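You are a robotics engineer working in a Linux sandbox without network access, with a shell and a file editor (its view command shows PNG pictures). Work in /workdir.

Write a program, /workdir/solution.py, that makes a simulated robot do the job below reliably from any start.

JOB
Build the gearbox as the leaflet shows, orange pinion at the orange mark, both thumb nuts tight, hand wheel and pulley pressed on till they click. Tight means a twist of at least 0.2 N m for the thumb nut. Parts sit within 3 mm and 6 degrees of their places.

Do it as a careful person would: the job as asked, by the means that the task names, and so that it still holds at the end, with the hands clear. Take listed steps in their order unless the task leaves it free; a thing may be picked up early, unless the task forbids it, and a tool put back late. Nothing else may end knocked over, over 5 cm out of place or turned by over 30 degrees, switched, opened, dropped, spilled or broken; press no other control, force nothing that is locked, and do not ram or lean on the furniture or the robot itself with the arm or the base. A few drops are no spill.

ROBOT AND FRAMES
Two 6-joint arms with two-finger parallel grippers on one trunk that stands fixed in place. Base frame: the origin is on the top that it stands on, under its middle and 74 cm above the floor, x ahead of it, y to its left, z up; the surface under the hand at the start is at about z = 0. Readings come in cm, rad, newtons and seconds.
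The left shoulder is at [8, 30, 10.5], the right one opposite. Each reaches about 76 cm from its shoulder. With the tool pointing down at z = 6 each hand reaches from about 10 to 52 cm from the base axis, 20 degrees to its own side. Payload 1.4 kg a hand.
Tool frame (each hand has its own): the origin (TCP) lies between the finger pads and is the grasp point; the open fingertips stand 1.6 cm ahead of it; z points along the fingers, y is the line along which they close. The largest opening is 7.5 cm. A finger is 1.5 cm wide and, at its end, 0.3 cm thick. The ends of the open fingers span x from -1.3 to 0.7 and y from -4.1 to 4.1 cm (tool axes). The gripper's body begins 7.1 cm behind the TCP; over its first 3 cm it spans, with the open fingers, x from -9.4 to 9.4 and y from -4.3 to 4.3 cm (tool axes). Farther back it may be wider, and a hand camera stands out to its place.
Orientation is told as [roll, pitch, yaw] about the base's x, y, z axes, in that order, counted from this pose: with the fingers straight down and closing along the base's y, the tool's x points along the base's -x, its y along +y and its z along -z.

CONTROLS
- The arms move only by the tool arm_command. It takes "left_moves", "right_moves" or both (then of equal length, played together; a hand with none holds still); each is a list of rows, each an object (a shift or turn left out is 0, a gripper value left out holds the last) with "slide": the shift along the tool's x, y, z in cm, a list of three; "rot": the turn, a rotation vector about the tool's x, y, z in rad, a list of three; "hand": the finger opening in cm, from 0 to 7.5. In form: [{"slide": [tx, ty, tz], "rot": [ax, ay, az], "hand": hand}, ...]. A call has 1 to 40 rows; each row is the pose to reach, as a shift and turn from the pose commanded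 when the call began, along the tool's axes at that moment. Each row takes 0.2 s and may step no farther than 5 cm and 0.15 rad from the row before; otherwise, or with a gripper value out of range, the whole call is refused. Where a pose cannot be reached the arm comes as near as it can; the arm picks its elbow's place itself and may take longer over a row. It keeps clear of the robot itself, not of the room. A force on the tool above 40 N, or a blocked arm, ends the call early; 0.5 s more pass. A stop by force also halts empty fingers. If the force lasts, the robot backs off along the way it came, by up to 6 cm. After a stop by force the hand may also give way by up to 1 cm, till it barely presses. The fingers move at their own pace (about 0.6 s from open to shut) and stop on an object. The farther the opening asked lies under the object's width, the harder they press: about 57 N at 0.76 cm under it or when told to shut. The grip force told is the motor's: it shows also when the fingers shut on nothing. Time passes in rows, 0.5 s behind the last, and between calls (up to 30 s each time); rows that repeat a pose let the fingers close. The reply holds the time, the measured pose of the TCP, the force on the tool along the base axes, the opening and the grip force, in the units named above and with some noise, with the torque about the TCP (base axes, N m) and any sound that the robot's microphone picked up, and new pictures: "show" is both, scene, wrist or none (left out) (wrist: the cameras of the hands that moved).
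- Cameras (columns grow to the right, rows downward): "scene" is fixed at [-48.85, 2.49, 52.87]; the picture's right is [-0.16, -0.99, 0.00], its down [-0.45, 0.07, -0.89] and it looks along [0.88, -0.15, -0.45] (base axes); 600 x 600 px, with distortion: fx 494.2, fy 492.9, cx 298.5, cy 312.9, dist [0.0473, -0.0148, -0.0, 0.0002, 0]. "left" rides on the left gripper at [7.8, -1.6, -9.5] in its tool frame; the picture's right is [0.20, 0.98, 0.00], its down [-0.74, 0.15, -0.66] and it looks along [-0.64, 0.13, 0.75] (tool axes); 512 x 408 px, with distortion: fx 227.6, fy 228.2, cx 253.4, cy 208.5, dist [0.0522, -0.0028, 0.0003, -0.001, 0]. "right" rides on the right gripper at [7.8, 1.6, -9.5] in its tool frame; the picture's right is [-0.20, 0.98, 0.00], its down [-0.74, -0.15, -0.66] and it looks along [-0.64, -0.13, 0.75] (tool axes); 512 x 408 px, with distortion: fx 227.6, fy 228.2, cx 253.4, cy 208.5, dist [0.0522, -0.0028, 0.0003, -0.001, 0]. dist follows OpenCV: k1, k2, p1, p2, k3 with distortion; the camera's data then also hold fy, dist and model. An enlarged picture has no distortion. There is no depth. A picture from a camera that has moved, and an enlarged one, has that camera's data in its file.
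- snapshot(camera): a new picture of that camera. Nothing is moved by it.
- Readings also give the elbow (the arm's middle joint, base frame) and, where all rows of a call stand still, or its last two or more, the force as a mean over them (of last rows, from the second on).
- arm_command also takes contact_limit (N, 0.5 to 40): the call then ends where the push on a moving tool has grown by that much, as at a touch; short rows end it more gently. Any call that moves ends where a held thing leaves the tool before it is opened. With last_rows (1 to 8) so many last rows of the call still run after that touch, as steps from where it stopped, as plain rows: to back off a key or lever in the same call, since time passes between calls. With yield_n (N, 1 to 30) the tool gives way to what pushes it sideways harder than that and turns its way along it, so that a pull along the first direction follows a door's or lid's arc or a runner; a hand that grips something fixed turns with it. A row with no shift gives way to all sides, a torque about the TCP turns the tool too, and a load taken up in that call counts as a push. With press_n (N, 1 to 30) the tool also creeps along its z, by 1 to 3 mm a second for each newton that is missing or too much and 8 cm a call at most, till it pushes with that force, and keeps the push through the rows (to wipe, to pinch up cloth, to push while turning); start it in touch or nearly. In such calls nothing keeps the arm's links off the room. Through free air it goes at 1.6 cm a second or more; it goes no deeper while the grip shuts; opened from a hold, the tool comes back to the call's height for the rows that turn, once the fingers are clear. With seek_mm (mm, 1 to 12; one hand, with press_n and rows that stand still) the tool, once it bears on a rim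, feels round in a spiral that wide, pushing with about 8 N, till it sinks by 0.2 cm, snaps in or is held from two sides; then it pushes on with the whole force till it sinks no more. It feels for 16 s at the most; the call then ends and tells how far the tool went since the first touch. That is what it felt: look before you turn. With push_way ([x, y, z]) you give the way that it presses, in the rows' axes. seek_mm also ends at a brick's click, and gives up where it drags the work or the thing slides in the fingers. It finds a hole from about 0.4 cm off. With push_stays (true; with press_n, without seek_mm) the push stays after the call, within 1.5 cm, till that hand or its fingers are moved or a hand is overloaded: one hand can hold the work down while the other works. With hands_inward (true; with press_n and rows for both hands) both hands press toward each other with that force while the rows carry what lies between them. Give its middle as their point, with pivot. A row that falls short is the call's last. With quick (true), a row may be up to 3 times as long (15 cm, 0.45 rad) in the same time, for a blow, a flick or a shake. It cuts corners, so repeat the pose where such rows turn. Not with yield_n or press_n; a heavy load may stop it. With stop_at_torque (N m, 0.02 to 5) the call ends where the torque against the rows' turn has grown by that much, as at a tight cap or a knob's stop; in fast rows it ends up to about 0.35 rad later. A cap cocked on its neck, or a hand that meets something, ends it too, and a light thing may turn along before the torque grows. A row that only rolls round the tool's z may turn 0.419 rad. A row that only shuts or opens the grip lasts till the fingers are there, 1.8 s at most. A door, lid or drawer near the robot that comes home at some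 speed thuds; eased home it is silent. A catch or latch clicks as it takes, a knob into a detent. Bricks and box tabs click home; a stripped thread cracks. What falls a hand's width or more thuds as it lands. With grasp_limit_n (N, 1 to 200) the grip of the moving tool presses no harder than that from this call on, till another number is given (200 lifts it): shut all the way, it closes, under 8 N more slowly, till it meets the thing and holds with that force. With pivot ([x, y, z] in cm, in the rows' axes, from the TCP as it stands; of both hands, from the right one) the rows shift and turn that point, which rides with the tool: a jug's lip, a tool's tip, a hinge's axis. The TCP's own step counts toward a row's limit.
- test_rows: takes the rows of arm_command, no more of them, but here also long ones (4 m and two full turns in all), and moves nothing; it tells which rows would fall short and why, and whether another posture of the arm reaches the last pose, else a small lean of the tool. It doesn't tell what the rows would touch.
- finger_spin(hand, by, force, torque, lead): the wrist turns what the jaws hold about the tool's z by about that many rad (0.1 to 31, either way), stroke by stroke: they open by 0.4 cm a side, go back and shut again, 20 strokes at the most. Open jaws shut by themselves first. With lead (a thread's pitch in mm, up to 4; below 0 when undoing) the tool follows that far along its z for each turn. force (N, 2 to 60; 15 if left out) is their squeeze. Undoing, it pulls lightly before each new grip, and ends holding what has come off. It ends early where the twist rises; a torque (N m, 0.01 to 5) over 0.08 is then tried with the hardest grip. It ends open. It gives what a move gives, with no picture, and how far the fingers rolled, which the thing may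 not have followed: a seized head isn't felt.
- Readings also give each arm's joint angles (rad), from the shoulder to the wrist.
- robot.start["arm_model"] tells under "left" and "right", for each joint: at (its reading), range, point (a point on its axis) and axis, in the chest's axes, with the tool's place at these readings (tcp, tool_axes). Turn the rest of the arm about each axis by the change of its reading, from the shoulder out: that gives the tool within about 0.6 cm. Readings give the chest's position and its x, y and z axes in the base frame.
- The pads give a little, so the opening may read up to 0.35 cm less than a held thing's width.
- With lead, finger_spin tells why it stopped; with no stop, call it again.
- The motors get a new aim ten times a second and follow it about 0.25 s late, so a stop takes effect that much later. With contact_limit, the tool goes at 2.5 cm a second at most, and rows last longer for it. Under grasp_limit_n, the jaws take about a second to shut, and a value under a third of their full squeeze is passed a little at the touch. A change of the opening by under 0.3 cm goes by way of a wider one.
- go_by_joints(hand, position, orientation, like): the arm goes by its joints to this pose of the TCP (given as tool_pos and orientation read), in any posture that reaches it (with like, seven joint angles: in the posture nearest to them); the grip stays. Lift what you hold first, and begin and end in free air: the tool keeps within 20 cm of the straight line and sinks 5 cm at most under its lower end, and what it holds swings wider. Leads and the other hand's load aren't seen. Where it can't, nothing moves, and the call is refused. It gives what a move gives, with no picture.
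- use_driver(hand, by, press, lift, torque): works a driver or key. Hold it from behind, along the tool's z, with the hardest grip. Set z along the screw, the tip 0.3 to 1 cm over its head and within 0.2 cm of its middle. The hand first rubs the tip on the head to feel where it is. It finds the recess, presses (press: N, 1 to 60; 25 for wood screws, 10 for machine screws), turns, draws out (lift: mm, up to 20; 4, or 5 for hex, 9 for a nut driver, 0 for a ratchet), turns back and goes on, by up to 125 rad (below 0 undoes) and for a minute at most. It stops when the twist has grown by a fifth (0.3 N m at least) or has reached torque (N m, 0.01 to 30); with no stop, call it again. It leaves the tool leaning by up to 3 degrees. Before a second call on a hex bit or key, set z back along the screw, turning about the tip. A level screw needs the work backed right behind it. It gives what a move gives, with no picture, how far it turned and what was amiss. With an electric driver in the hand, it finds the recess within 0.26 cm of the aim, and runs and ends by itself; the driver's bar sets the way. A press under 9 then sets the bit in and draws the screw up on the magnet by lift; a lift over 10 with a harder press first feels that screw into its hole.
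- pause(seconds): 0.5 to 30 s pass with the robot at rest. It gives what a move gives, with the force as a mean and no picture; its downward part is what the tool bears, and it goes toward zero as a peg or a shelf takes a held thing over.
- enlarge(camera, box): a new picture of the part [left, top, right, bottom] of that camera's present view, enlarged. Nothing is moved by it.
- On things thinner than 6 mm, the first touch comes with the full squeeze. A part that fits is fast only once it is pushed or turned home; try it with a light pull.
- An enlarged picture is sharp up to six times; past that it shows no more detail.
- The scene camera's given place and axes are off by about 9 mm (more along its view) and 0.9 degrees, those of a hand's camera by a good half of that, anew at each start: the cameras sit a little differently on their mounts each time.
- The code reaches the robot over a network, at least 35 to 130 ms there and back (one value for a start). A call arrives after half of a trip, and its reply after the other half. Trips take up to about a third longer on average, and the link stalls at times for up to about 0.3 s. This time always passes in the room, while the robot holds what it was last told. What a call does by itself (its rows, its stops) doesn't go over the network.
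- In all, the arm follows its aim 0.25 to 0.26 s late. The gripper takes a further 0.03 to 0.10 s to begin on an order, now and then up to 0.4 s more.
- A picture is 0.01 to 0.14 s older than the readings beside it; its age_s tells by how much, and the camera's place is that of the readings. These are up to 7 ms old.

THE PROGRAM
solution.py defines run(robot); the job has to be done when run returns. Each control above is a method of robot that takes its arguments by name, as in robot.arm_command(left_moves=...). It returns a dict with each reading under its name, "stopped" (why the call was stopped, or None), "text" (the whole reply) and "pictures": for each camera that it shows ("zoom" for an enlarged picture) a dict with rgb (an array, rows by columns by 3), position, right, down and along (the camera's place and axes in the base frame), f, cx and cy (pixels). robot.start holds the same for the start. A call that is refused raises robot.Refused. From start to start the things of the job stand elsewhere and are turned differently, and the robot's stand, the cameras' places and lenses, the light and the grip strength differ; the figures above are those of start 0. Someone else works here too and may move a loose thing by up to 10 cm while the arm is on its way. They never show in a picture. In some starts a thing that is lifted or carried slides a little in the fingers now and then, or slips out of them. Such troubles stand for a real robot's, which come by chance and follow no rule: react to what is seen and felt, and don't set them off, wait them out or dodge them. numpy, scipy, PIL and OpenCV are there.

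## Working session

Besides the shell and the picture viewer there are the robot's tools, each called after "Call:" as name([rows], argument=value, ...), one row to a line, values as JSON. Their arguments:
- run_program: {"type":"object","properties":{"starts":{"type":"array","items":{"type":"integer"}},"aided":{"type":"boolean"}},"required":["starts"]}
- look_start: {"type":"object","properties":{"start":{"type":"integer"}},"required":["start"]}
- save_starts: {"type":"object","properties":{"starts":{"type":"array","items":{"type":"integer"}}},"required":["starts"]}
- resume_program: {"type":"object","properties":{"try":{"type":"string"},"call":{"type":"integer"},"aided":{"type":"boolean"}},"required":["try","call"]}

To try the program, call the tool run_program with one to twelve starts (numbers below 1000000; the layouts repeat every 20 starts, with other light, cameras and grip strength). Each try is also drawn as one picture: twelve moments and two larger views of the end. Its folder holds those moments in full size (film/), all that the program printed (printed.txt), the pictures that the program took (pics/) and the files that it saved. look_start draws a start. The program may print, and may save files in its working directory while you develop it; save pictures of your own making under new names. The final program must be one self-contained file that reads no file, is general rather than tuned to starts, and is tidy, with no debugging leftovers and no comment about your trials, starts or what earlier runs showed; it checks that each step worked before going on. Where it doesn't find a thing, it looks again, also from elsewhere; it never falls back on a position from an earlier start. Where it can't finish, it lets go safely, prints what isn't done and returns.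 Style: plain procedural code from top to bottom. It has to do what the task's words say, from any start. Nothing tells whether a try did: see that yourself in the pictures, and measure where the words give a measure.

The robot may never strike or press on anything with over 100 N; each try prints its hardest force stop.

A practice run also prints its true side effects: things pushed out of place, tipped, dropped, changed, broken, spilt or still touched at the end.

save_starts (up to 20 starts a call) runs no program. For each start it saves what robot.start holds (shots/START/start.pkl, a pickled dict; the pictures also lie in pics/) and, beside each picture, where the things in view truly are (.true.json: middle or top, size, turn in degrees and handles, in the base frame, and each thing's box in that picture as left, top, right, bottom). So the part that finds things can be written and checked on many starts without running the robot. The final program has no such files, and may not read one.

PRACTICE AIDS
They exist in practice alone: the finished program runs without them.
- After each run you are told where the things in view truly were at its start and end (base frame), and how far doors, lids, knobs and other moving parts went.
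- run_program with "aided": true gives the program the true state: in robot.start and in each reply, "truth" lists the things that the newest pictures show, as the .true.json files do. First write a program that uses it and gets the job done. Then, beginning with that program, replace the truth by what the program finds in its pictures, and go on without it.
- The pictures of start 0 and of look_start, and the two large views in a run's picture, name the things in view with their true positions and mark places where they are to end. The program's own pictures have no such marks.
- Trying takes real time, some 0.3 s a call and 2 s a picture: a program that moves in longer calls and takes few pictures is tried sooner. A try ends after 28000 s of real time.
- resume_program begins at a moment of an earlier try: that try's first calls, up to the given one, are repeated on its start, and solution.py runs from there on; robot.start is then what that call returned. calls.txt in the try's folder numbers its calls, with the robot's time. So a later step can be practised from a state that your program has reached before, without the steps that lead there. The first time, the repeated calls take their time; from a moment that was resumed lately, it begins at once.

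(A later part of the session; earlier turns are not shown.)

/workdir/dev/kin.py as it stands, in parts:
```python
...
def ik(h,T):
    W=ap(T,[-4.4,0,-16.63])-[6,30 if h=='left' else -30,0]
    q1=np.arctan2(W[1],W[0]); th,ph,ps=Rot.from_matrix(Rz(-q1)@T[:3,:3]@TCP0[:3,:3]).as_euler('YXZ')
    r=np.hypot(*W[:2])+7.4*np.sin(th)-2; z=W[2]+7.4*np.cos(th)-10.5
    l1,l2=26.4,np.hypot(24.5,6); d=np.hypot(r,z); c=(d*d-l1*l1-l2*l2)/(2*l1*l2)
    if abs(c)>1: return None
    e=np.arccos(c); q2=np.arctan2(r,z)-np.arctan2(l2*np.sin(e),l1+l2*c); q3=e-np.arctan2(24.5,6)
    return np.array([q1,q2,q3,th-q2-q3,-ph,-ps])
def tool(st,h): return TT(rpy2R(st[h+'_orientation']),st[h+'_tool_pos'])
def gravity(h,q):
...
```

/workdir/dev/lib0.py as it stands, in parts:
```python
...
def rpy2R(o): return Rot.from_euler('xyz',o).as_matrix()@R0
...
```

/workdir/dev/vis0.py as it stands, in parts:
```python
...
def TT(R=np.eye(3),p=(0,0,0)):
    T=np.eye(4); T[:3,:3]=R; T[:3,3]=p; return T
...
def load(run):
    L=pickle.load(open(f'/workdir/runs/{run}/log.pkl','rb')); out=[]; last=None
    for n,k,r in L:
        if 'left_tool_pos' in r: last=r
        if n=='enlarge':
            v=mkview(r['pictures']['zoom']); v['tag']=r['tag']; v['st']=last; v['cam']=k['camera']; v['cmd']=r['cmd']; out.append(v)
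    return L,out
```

View /workdir/pics/c.png

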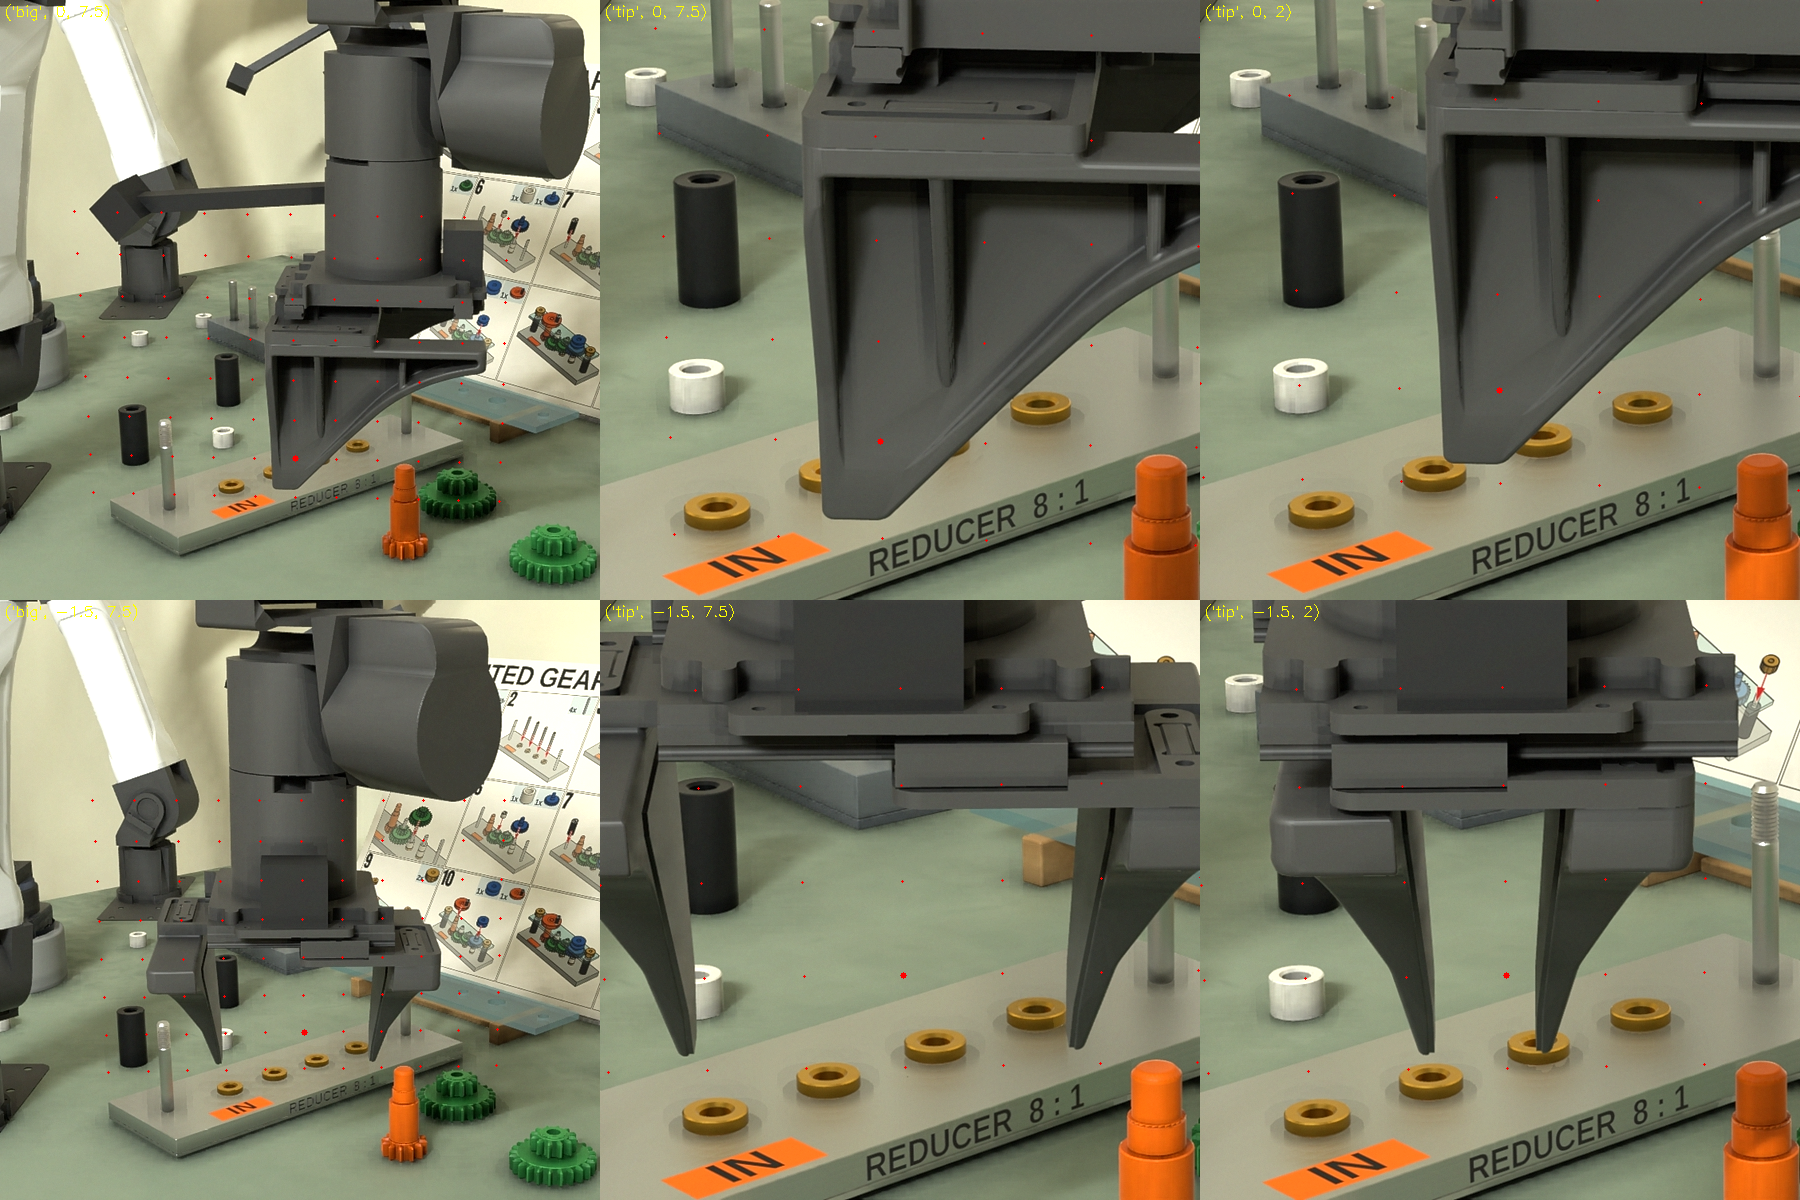

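View /workdir/pics/d.png

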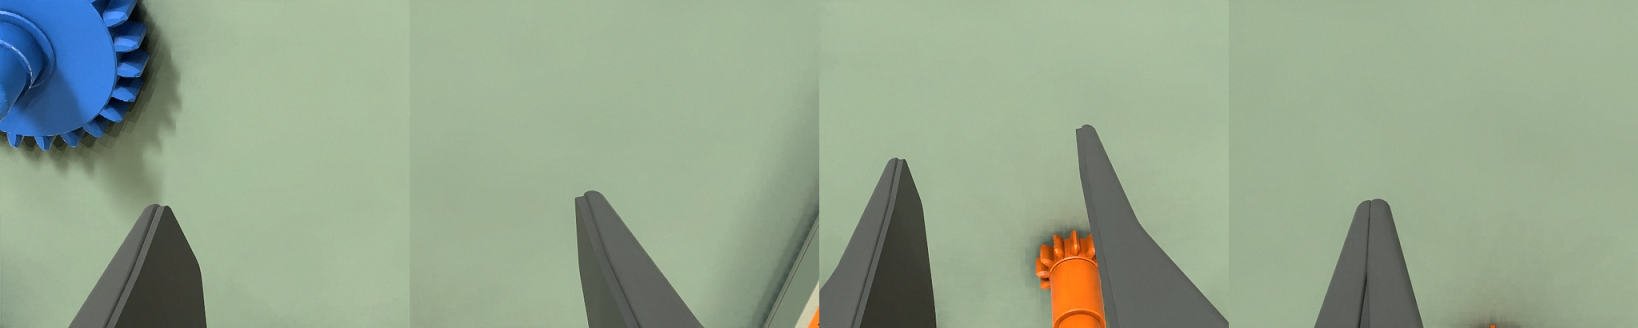

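```bash
cd /workdir; cat > dev/g7.py <<'EOF'
import json,glob,pickle,collections
from kin import *
lay=collections.defaultdict(dict); sizes={}
for f in glob.glob('shots/*/pics/*.true.json'):
    s=int(f.split('/')[1])
    for t in json.load(open(f))['things']:
        lay[s%20][(t['name'],round(t['centre'][0]),round(t['centre'][1]))]=t
        sizes.setdefault(t['name'],set()).add((tuple(t['size']),t['tilt'],tuple(t['foot_top_z']),t['centre'][2],str([k for k in t if k not in('name','centre','size','yaw','tilt','foot_top_z','box')])))
for k,v in sizes.items(): print(k,v)
LO=np.array([-2.58,-1.536,.035-1.571,-1.536-1.571,.035-1.571,-2.06]); HI=np.array([2.58,2.06,3.054-1.571,-.035,1.536,2.06])
def lean(h,p):
    a=np.arctan2(p[1]-(30 if h=='left' else -30),p[0]-6)
    for l in range(0,75,5):
        q=ik(h,TT(rpy2R([0,-np.radians(l),a]),p))
        if q is not None and (q>LO+.05).all() and (q<HI-.05).all() and q[2]>-1.0: return l
    return 99
if __name__=='__main__':
  for z in (2,6,10,14,18): print(z,[(r,lean('right',[6+r,-30,z])) for r in (8,12,20,30,38,42,46,50,54,58,62,66,70)])
  for s in range(20):
    T=list(lay[s].values()); B=[t for t in T if t['name']=='gearbox base'][0]; a=np.radians(B['yaw'])
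    o=' base '+str([[lean(h,[B['centre'][0]+x*np.cos(a),B['centre'][1]+x*np.sin(a),10]) for x in(-10.2,10.2)] for h in('left','right')])
    d=collections.defaultdict(list)
    for t in T:
        if t is not B: d[t['name'].split()[-1] if t['name']!='output gear' else 'out'].append('%d/%d'%tuple(lean(h,[*t['centre'][:2],t['foot_top_z'][1]+2]) for h in('left','right')))
    print(s,o,' '.join(k+' '+','.join(v) for k,v in d.items()))
  pickle.dump(dict(lay),open('dev/lay.pkl','wb'))
EOF
python3 dev/g7.py
```

```text
gearbox base {((24.4, 8.0, 7.4), 0, (0.0, 7.4), 3.7, '[]')}
steel axle {((0.8, 0.8, 5.6), 0, (0.4, 6.0), 3.2, '[]')}
short spacer {((1.6, 1.6, 1.2), 0, (0.0, 1.2), 0.6, '[]')}
pillar sleeve {((2.0, 2.0, 4.0), 0, (0.0, 4.1), 2.0, '[]')}
input pinion {((2.8, 2.8, 5.6), 0, (0.0, 5.6), 2.8, '[]')}
double gear {((5.2, 5.2, 2.4), 0, (0.0, 2.4), 1.2, '[]')}
output gear {((5.2, 5.2, 3.2), 0, (0.0, 3.2), 1.6, '[]')}
acrylic cover {((23.2, 5.0, 0.5), 0, (1.6, 2.1), 1.9, '[]')}
thumb nut {((2.6, 2.6, 1.4), 0, (0.0, 1.4), 0.7, '[]')}
hand wheel {((5.4, 5.4, 3.2), 0, (0.0, 3.2), 1.6, '[]')}
2 [(8, 0), (12, 0), (20, 0), (30, 0), (38, 0), (42, 0), (46, 0), (50, 10), (54, 20), (58, 30), (62, 40), (66, 50), (70, 60)]
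6 [(8, 0), (12, 0), (20, 0), (30, 0), (38, 0), (42, 0), (46, 5), (50, 15), (54, 25), (58, 35), (62, 40), (66, 50), (70, 60)]
10 [(8, 0), (12, 0), (20, 0), (30, 0), (38, 0), (42, 5), (46, 10), (50, 20), (54, 30), (58, 35), (62, 45), (66, 55), (70, 65)]
14 [(8, 15), (12, 0), (20, 0), (30, 0), (38, 5), (42, 10), (46, 15), (50, 25), (54, 35), (58, 40), (62, 50), (66, 60), (70, 70)]
18 [(8, 30), (12, 15), (20, 5), (30, 10), (38, 15), (42, 15), (46, 20), (50, 30), (54, 40), (58, 45), (62, 55), (66, 65), (70, 99)]
0  base [[50, 35], [0, 0]] axle 0/5,0/5,0/0,0/0 spacer 0/0,0/0,0/0,0/0 sleeve 10/0,0/0 pinion 60/0 gear 55/0,99/20 out 99/10 cover 15/0 nut 50/5
1  base [[0, 5], [0, 0]] axle 0/99,0/99,0/70,0/60 spacer 0/99,0/25,0/99,0/15 sleeve 0/45,0/45 pinion 10/0 gear 20/0,40/0 cover 10/20 nut 35/0 out 20/0
2  base [[50, 25], [0, 0]] axle 0/5,0/0,0/0,0/0 spacer 0/5,0/5,0/10,0/0 sleeve 0/5,0/0 pinion 60/0 gear 60/0,99/10 out 99/0 cover 15/0 nut 50/5
3  base [[5, 45], [0, 0]] axle 0/15,0/10,0/5,0/5 spacer 30/0,0/0,0/0,0/15 sleeve 30/0,0/0 pinion 99/0 gear 65/0,99/25 out 99/0 cover 0/0 nut 45/0
4  base [[20, 0], [0, 0]] axle 0/60,0/55,0/45,0/35 spacer 0/0,0/50,0/15,0/5 sleeve 15/99,0/20 pinion 35/0 gear 40/0,70/0 out 50/0 cover 10/5 nut 45/0,45/0
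5  base [[5, 45], [0, 0]] axle 0/5,0/0,0/0,0/0 spacer 0/0,0/25,30/0,0/30 sleeve 0/0,0/0 pinion 35/0 gear 65/5,99/20 out 99/0 cover 15/0 nut 50/5
6  base [[0, 0], [30, 0]] axle 0/99,0/99,0/70,0/60 spacer 0/50,0/40,0/40 sleeve 0/99,5/0 gear 10/0,45/0 out 0/0 cover 5/25 nut 25/0,45/0
7  base [[0, 10], [25, 0]] axle 0/99,0/99,0/99,0/65 spacer 0/0,0/0,0/0,0/99 sleeve 0/55,0/40 pinion 15/0 gear 25/0,40/0 out 5/0 cover 0/25 nut 15/0,55/10
8  base [[0, 0], [0, 20]] axle 0/70,0/60,0/55,0/45 spacer 0/0,0/0,0/35,0/5 sleeve 0/45,0/99 pinion 25/0 gear 35/0,99/0 out 20/0 cover 20/15 nut 10/0,55/0
9  base [[0, 0], [30, 0]] axle 0/99,0/99,0/99,0/70 spacer 0/15,0/15,0/99 sleeve 0/50,0/15 pinion 0/0 gear 35/0,5/0 cover 0/20 nut 20/0,45/5 wheel 55/0 out 25/0
10  base [[5, 40], [0, 0]] axle 0/5,0/5,0/0,0/0 spacer 0/0,0/5,0/35,0/20 sleeve 0/0,20/0 pinion 70/0 gear 65/0,99/20 out 99/0 cover 10/0 nut 55/15
11  base [[0, 5], [25, 0]] axle 0/70,0/60,0/55,0/45 spacer 0/35,0/30,0/20,0/15 sleeve 0/99,0/99 pinion 5/0 gear 15/0,40/0 out 20/0 cover 0/20 nut 25/0
12  base [[50, 30], [0, 0]] axle 0/5,0/5,0/0,0/0 spacer 0/10,0/0,0/0,10/0 sleeve 15/0,0/0 pinion 65/0 gear 50/0,99/0 out 99/0 cover 15/0 nut 55/0
13  base [[30, 15], [0, 0]] axle 5/40,5/35,10/30,15/25 spacer 10/0,0/15,0/20,0/0 sleeve 25/99,5/0 pinion 30/0 gear 55/0,99/0 out 60/0 cover 25/0 nut 55/0,70/0
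14  base [[10, 0], [0, 0]] axle 5/99,5/65,5/55,5/45 spacer 0/0,0/5,0/5,0/20 sleeve 0/40,10/40 pinion 35/0 gear 20/0,99/0 out 40/0 cover 15/5 nut 55/0
15  base [[5, 40], [0, 0]] axle 0/45,0/40,0/35,5/30 spacer 0/0,0/50,10/30,5/15 sleeve 0/0,5/0 pinion 20/0 gear 45/0,99/0 out 70/0 cover 35/0 nut 55/0
16  base [[25, 5], [5, 0]] axle 0/10,0/5,0/5,0/10 spacer 0/0,0/0,10/15,5/35 sleeve 0/0,0/5 pinion 40/0 gear 0/10,35/65 out 35/35 cover 0/15
17  base [[5, 5], [0, 0]] axle 0/40,0/30,5/25,5/20 spacer 0/10,15/0,10/30,0/55 sleeve 0/0,0/99 pinion 45/0 gear 45/0,65/0 out 35/0 cover 30/5 nut 99/0
18  base [[0, 10], [0, 0]] axle 0/55,0/50,0/40,0/35 spacer 0/45,0/60,0/0,0/10 sleeve 0/99,0/55 pinion 25/0 gear 35/0,60/0 out 45/0 cover 10/10 nut 40/0,55/0
19  base [[0, 0], [50, 99]] axle 10/99,5/99,5/99,0/99 spacer 0/99,0/99,0/25,35/99 sleeve 40/99,15/99 pinion 0/30 gear 0/15,0/10 out 0/0 cover 0/60 nut 0/30
```

```bash
mkdir -p /workdir/src && cd /workdir
cat > src/10_geometry.py <<'EOF'
"""Builds the printed gearbox as its leaflet shows.

The hand cameras find the parts and calibrate the arms on the gearbox base. Every part is measured
on the table and again in the fingers, steered over its place by eye, set in by feel and checked.
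Lengths are in cm, angles in rad, poses are 4 x 4 matrices.
"""
from types import SimpleNamespace

import cv2
import numpy as np
from scipy.spatial import ConvexHull

cv2.setNumThreads(1)
DEG = np.pi / 180


class Trouble(Exception):
    """A step did not work."""


# ---------------------------------------------------------------------------------------- poses

def rot(vector):
    return cv2.Rodrigues(np.asarray(vector, float).reshape(3))[0]


def rotvec(matrix):
    return cv2.Rodrigues(np.ascontiguousarray(matrix))[0].ravel()


def pose(place=(0, 0, 0), turn=None):
    T = np.eye(4)
    T[:3, 3] = place
    if turn is not None:
        T[:3, :3] = turn
    return T


def upright(x, y, z=0.0, yaw=0.0):
    return pose((x, y, z), rot((0, 0, yaw)))


def inverse(T):
    return pose(-T[:3, :3].T @ T[:3, 3], T[:3, :3].T)


def carry(T, points):
    return np.asarray(points, float) @ T[:3, :3].T + T[:3, 3]


def from_twist(twist):
    return pose(twist[3:], rot(twist[:3]))


def to_twist(T):
    return np.r_[rotvec(T[:3, :3]), T[:3, 3]]


def shifted(T, by):
    return pose(T[:3, 3] + by, T[:3, :3])


def heading(T):
    return np.arctan2(T[1, 0], T[0, 0])


def wrap(angle, period=2 * np.pi):
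    return (angle + period / 2) % period - period / 2


def length(vector):
    return float(np.linalg.norm(vector))


# ----------------------------------------------------------------------------------- kinematics
# Joint angles count from the posture with the upper arm upright and the fingers straight down.

JOINT_AXES = np.array([[0, 0, 1], [0, 1, 0], [0, 1, 0], [0, 1, 0], [-1, 0, 0], [0, 0, -1.0]])
JOINT_POINTS = np.array([[0, 0, 0], [2, 0, 10.5], [2, 0, 36.9], [26.5, 0, 42.9], [26.5, 0, 35.5], [26.5, 0, 35.5]])
JOINT_LOW = np.array([-2.5, -1.0, -1.2, -3.0, -1.3, -2.0])
JOINT_HIGH = np.array([2.5, 1.9, 1.35, -0.075, 1.3, 2.0])
DOWN = np.diag([-1.0, 1.0, -1.0])
TOOL_AT_ZERO = pose((22.1, 0, 18.87), DOWN)
WRIST_IN_TOOL = np.array([-4.4, 0, -16.63])
LINK_MASSES = ((1, (2, 0, 23.7), 1.5), (2, (14, 0, 42), 1.0), (3, (29, 0, 38), 0.5), (5, (26.5, 0, 28), 1.1))
STANDS = {"left": np.array([6.0, 30.0, 0.0]), "right": np.array([6.0, -30.0, 0.0])}


def link_poses(side, q):
    T, links = pose(STANDS[side]), []
    for axis, point, angle in zip(JOINT_AXES, JOINT_POINTS, q):
        turn = rot(axis * angle)
        T = T @ pose(point - turn @ point, turn)
        links.append(T)
    return links


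def forward(side, q):
    return link_poses(side, q)[-1] @ TOOL_AT_ZERO


def joint_lines(links):
    axes = np.array([T[:3, :3] @ axis for T, axis in zip(links, JOINT_AXES)])
    return axes, np.array([carry(T, point) for T, point in zip(links, JOINT_POINTS)])


def backward(side, T):
    """The joint angles for a tool pose, or None beyond the arm's length."""
    wrist = carry(T, WRIST_IN_TOOL) - STANDS[side]
    swing = np.arctan2(wrist[1], wrist[0])
    M = rot((0, 0, -swing)) @ T[:3, :3] @ DOWN
    pitch, roll, spin = np.arctan2(M[0, 2], M[2, 2]), np.arcsin(np.clip(M[1, 2], -1, 1)), -np.arctan2(M[1, 0], M[1, 1])
    out, up = np.hypot(wrist[0], wrist[1]) + 7.4 * np.sin(pitch) - 2, wrist[2] + 7.4 * np.cos(pitch) - 10.5
    upper, lower = 26.4, np.hypot(24.5, 6)
    cosine = (out * out + up * up - upper * upper - lower * lower) / (2 * upper * lower)
    if abs(cosine) > 1:
        return None
    bend = np.arccos(cosine)
    shoulder = np.arctan2(out, up) - np.arctan2(lower * np.sin(bend), upper + lower * cosine)
    elbow = bend - np.arctan2(24.5, 6)
    return np.array([swing, shoulder, elbow, pitch - shoulder - elbow, roll, spin])


def within_limits(q, margin=0.0):
    return q is not None and bool(np.all(q > JOINT_LOW + margin) and np.all(q < JOINT_HIGH - margin))


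def weight_torques(side, q):
    links = link_poses(side, q)
    axes, points = joint_lines(links)
    torques = np.zeros(6)
    for link, centre, mass in LINK_MASSES:
        lever = carry(links[link], centre) - points[:link + 1]
        torques[:link + 1] += 0.0981 * mass * (axes[:link + 1, 1] * lever[:, 0] - axes[:link + 1, 0] * lever[:, 1])
    return torques


def tool_turn(yaw, lean=0.0, roll=0.0):
    """Fingers down, the camera behind them as seen along yaw, the tips swung ahead by lean."""
    return rot((0, 0, yaw)) @ rot((0, -lean, 0)) @ rot((roll, 0, 0)) @ DOWN
EOF
cat > dev/k1.py <<'EOF'
import sys; sys.path.insert(0,'dev')
exec(open('src/10_geometry.py').read())
import pickle, kin
np.set_printoptions(precision=3,suppress=True,linewidth=170)
rng=np.random.default_rng(0)
for i in range(3):
    q=rng.uniform(-.7,.7,6); print(abs(backward('left',forward('left',q))-q).max(),weight_torques('left',q),kin.gravity('left',q))
# stiffness from force readings
for run in('007_start8','007_start14','007_start4'):
  L=pickle.load(open(f'runs/{run}/log.pkl','rb'))
  for h in('left','right'):
    X=[];Y=[]
    for n,k,r in L:
        if n=='arm_command' and h+'_moves' in k:
            q=backward(h,kin.tool(r,h)); qc=backward(h,pose(*r['cmd'][h]))
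            if qc is None or abs(qc-q).max()>.04: continue
            ax,pt=joint_lines(link_poses(h,q)); p=np.array(r[h+'_tool_pos'])
            tau=(np.cross(ax,p-pt)/100)@r[h+'_wrist_force']+ax@r[h+'_wrist_torque']
            X.append(qc-q);Y.append(-tau)
    X=np.array(X);Y=np.array(Y)
    if len(X)<15: continue
    F=np.array([np.polyfit(Y[:,j],X[:,j],1) for j in range(6)])
    print(run,h,len(X),'k',1/F[:,0],'off',F[:,1]/DEG,'res',(X-Y*F[:,0]-F[:,1]).std(0)/DEG,'lag',np.percentile(X,[15,85],axis=0).ravel().round(4)/DEG)
EOF
python3 dev/k1.py
```

```text
4.440892098500626e-16 [0.    0.685 3.433 1.758 0.024 0.   ] [ 0.     0.675  3.37   1.727  0.024 -0.   ]
3.3306690738754696e-16 [ 0.     6.524  3.784 -1.414 -0.19  -0.   ] [ 0.     6.394  3.708 -1.391 -0.185 -0.   ]
4.440892098500626e-16 [ 0.     0.33   5.601  1.321 -0.279 -0.   ] [ 0.     0.324  5.492  1.294 -0.272  0.   ]
007_start8 left 43 k [  84.564  -39.752  121.64  -103.042 -135.278   14.693] off [ 0.056 -0.188 -0.212  0.102  0.162  0.051] res [0.188 0.57  0.238 0.478 0.551 0.584] lag [-0.281 -0.917 -1.157 -0.561 -0.286 -0.688  0.286  0.928  0.521  0.865  0.579  0.745]
```

```bash
cd /workdir && ls -la . dev src runs | head -120
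```

```text
.:
total 40
drwxr-xr-x  8 agent agent 4096 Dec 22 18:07 .
drwxr-xr-x 22 root  root  4096 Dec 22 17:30 ..
drwxr-xr-x  2 agent agent 4096 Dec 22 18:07 dev
drwxr-xr-x  2 agent agent 4096 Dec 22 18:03 pics
drwxr-xr-x 11 agent agent 4096 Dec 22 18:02 runs
drwxr-xr-x 61 agent agent 4096 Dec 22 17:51 shots
-rw-r--r--  1 agent agent 2537 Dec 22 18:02 solution.py
drwxr-xr-x  2 agent agent 4096 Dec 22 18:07 src
drwxr-xr-x  3 agent agent 4096 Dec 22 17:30 start0

dev:
total 2764
drwxr-xr-x 2 agent agent   4096 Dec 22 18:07 .
drwxr-xr-x 8 agent agent   4096 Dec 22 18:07 ..
-rw-r--r-- 1 agent agent   1016 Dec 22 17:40 e1.py
-rw-r--r-- 1 agent agent    483 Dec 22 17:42 e2.py
-rw-r--r-- 1 agent agent   1960 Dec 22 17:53 e3.py
-rw-r--r-- 1 agent agent    898 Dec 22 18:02 e4.py
-rw-r--r-- 1 agent agent   1289 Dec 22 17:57 g1.py
-rw-r--r-- 1 agent agent 894049 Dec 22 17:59 g2.pkl
-rw-r--r-- 1 agent agent   3621 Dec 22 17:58 g2.py
-rw-r--r-- 1 agent agent 894083 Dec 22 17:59 g3.pkl
-rw-r--r-- 1 agent agent   2032 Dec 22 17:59 g3.py
-rw-r--r-- 1 agent agent 894237 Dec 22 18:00 g4.pkl
-rw-r--r-- 1 agent agent    395 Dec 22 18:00 g4.py
-rw-r--r-- 1 agent agent   1661 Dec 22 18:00 g5.py
-rw-r--r-- 1 agent agent    665 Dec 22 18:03 g6.py
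-rw-r--r-- 1 agent agent   1663 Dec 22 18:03 g7.py
-rw-r--r-- 1 agent agent   1192 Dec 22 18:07 k1.py
-rw-r--r-- 1 agent agent   1443 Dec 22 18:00 kin.py
-rw-r--r-- 1 agent agent   1700 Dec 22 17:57 kin0.py
-rw-r--r-- 1 agent agent  59079 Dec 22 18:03 lay.pkl
-rw-r--r-- 1 agent agent   1639 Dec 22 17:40 lib0.py
-rw-r--r-- 1 agent agent    714 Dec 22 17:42 mont.py
-rw-r--r-- 1 agent agent   3005 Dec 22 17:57 vis0.py

runs:
total 44
drwxr-xr-x 11 agent agent 4096 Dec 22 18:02 .
drwxr-xr-x  8 agent agent 4096 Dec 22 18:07 ..
drwxr-xr-x  4 agent agent 4096 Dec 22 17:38 002_start19
drwxr-xr-x  4 agent agent 4096 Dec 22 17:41 003_start8
drwxr-xr-x  4 agent agent 4096 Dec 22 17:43 004_start16
drwxr-xr-x  4 agent agent 4096 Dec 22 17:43 004_start8
drwxr-xr-x  4 agent agent 4096 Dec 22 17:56 007_start14
drwxr-xr-x  4 agent agent 4096 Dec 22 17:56 007_start21
drwxr-xr-x  4 agent agent 4096 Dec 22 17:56 007_start4
drwxr-xr-x  4 agent agent 4096 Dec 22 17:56 007_start8
drwxr-xr-x  4 agent agent 4096 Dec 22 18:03 008_start12

src:
total 16
drwxr-xr-x 2 agent agent 4096 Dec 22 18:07 .
drwxr-xr-x 8 agent agent 4096 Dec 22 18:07 ..
-rw-r--r-- 1 agent agent 4545 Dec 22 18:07 10_geometry.py
```

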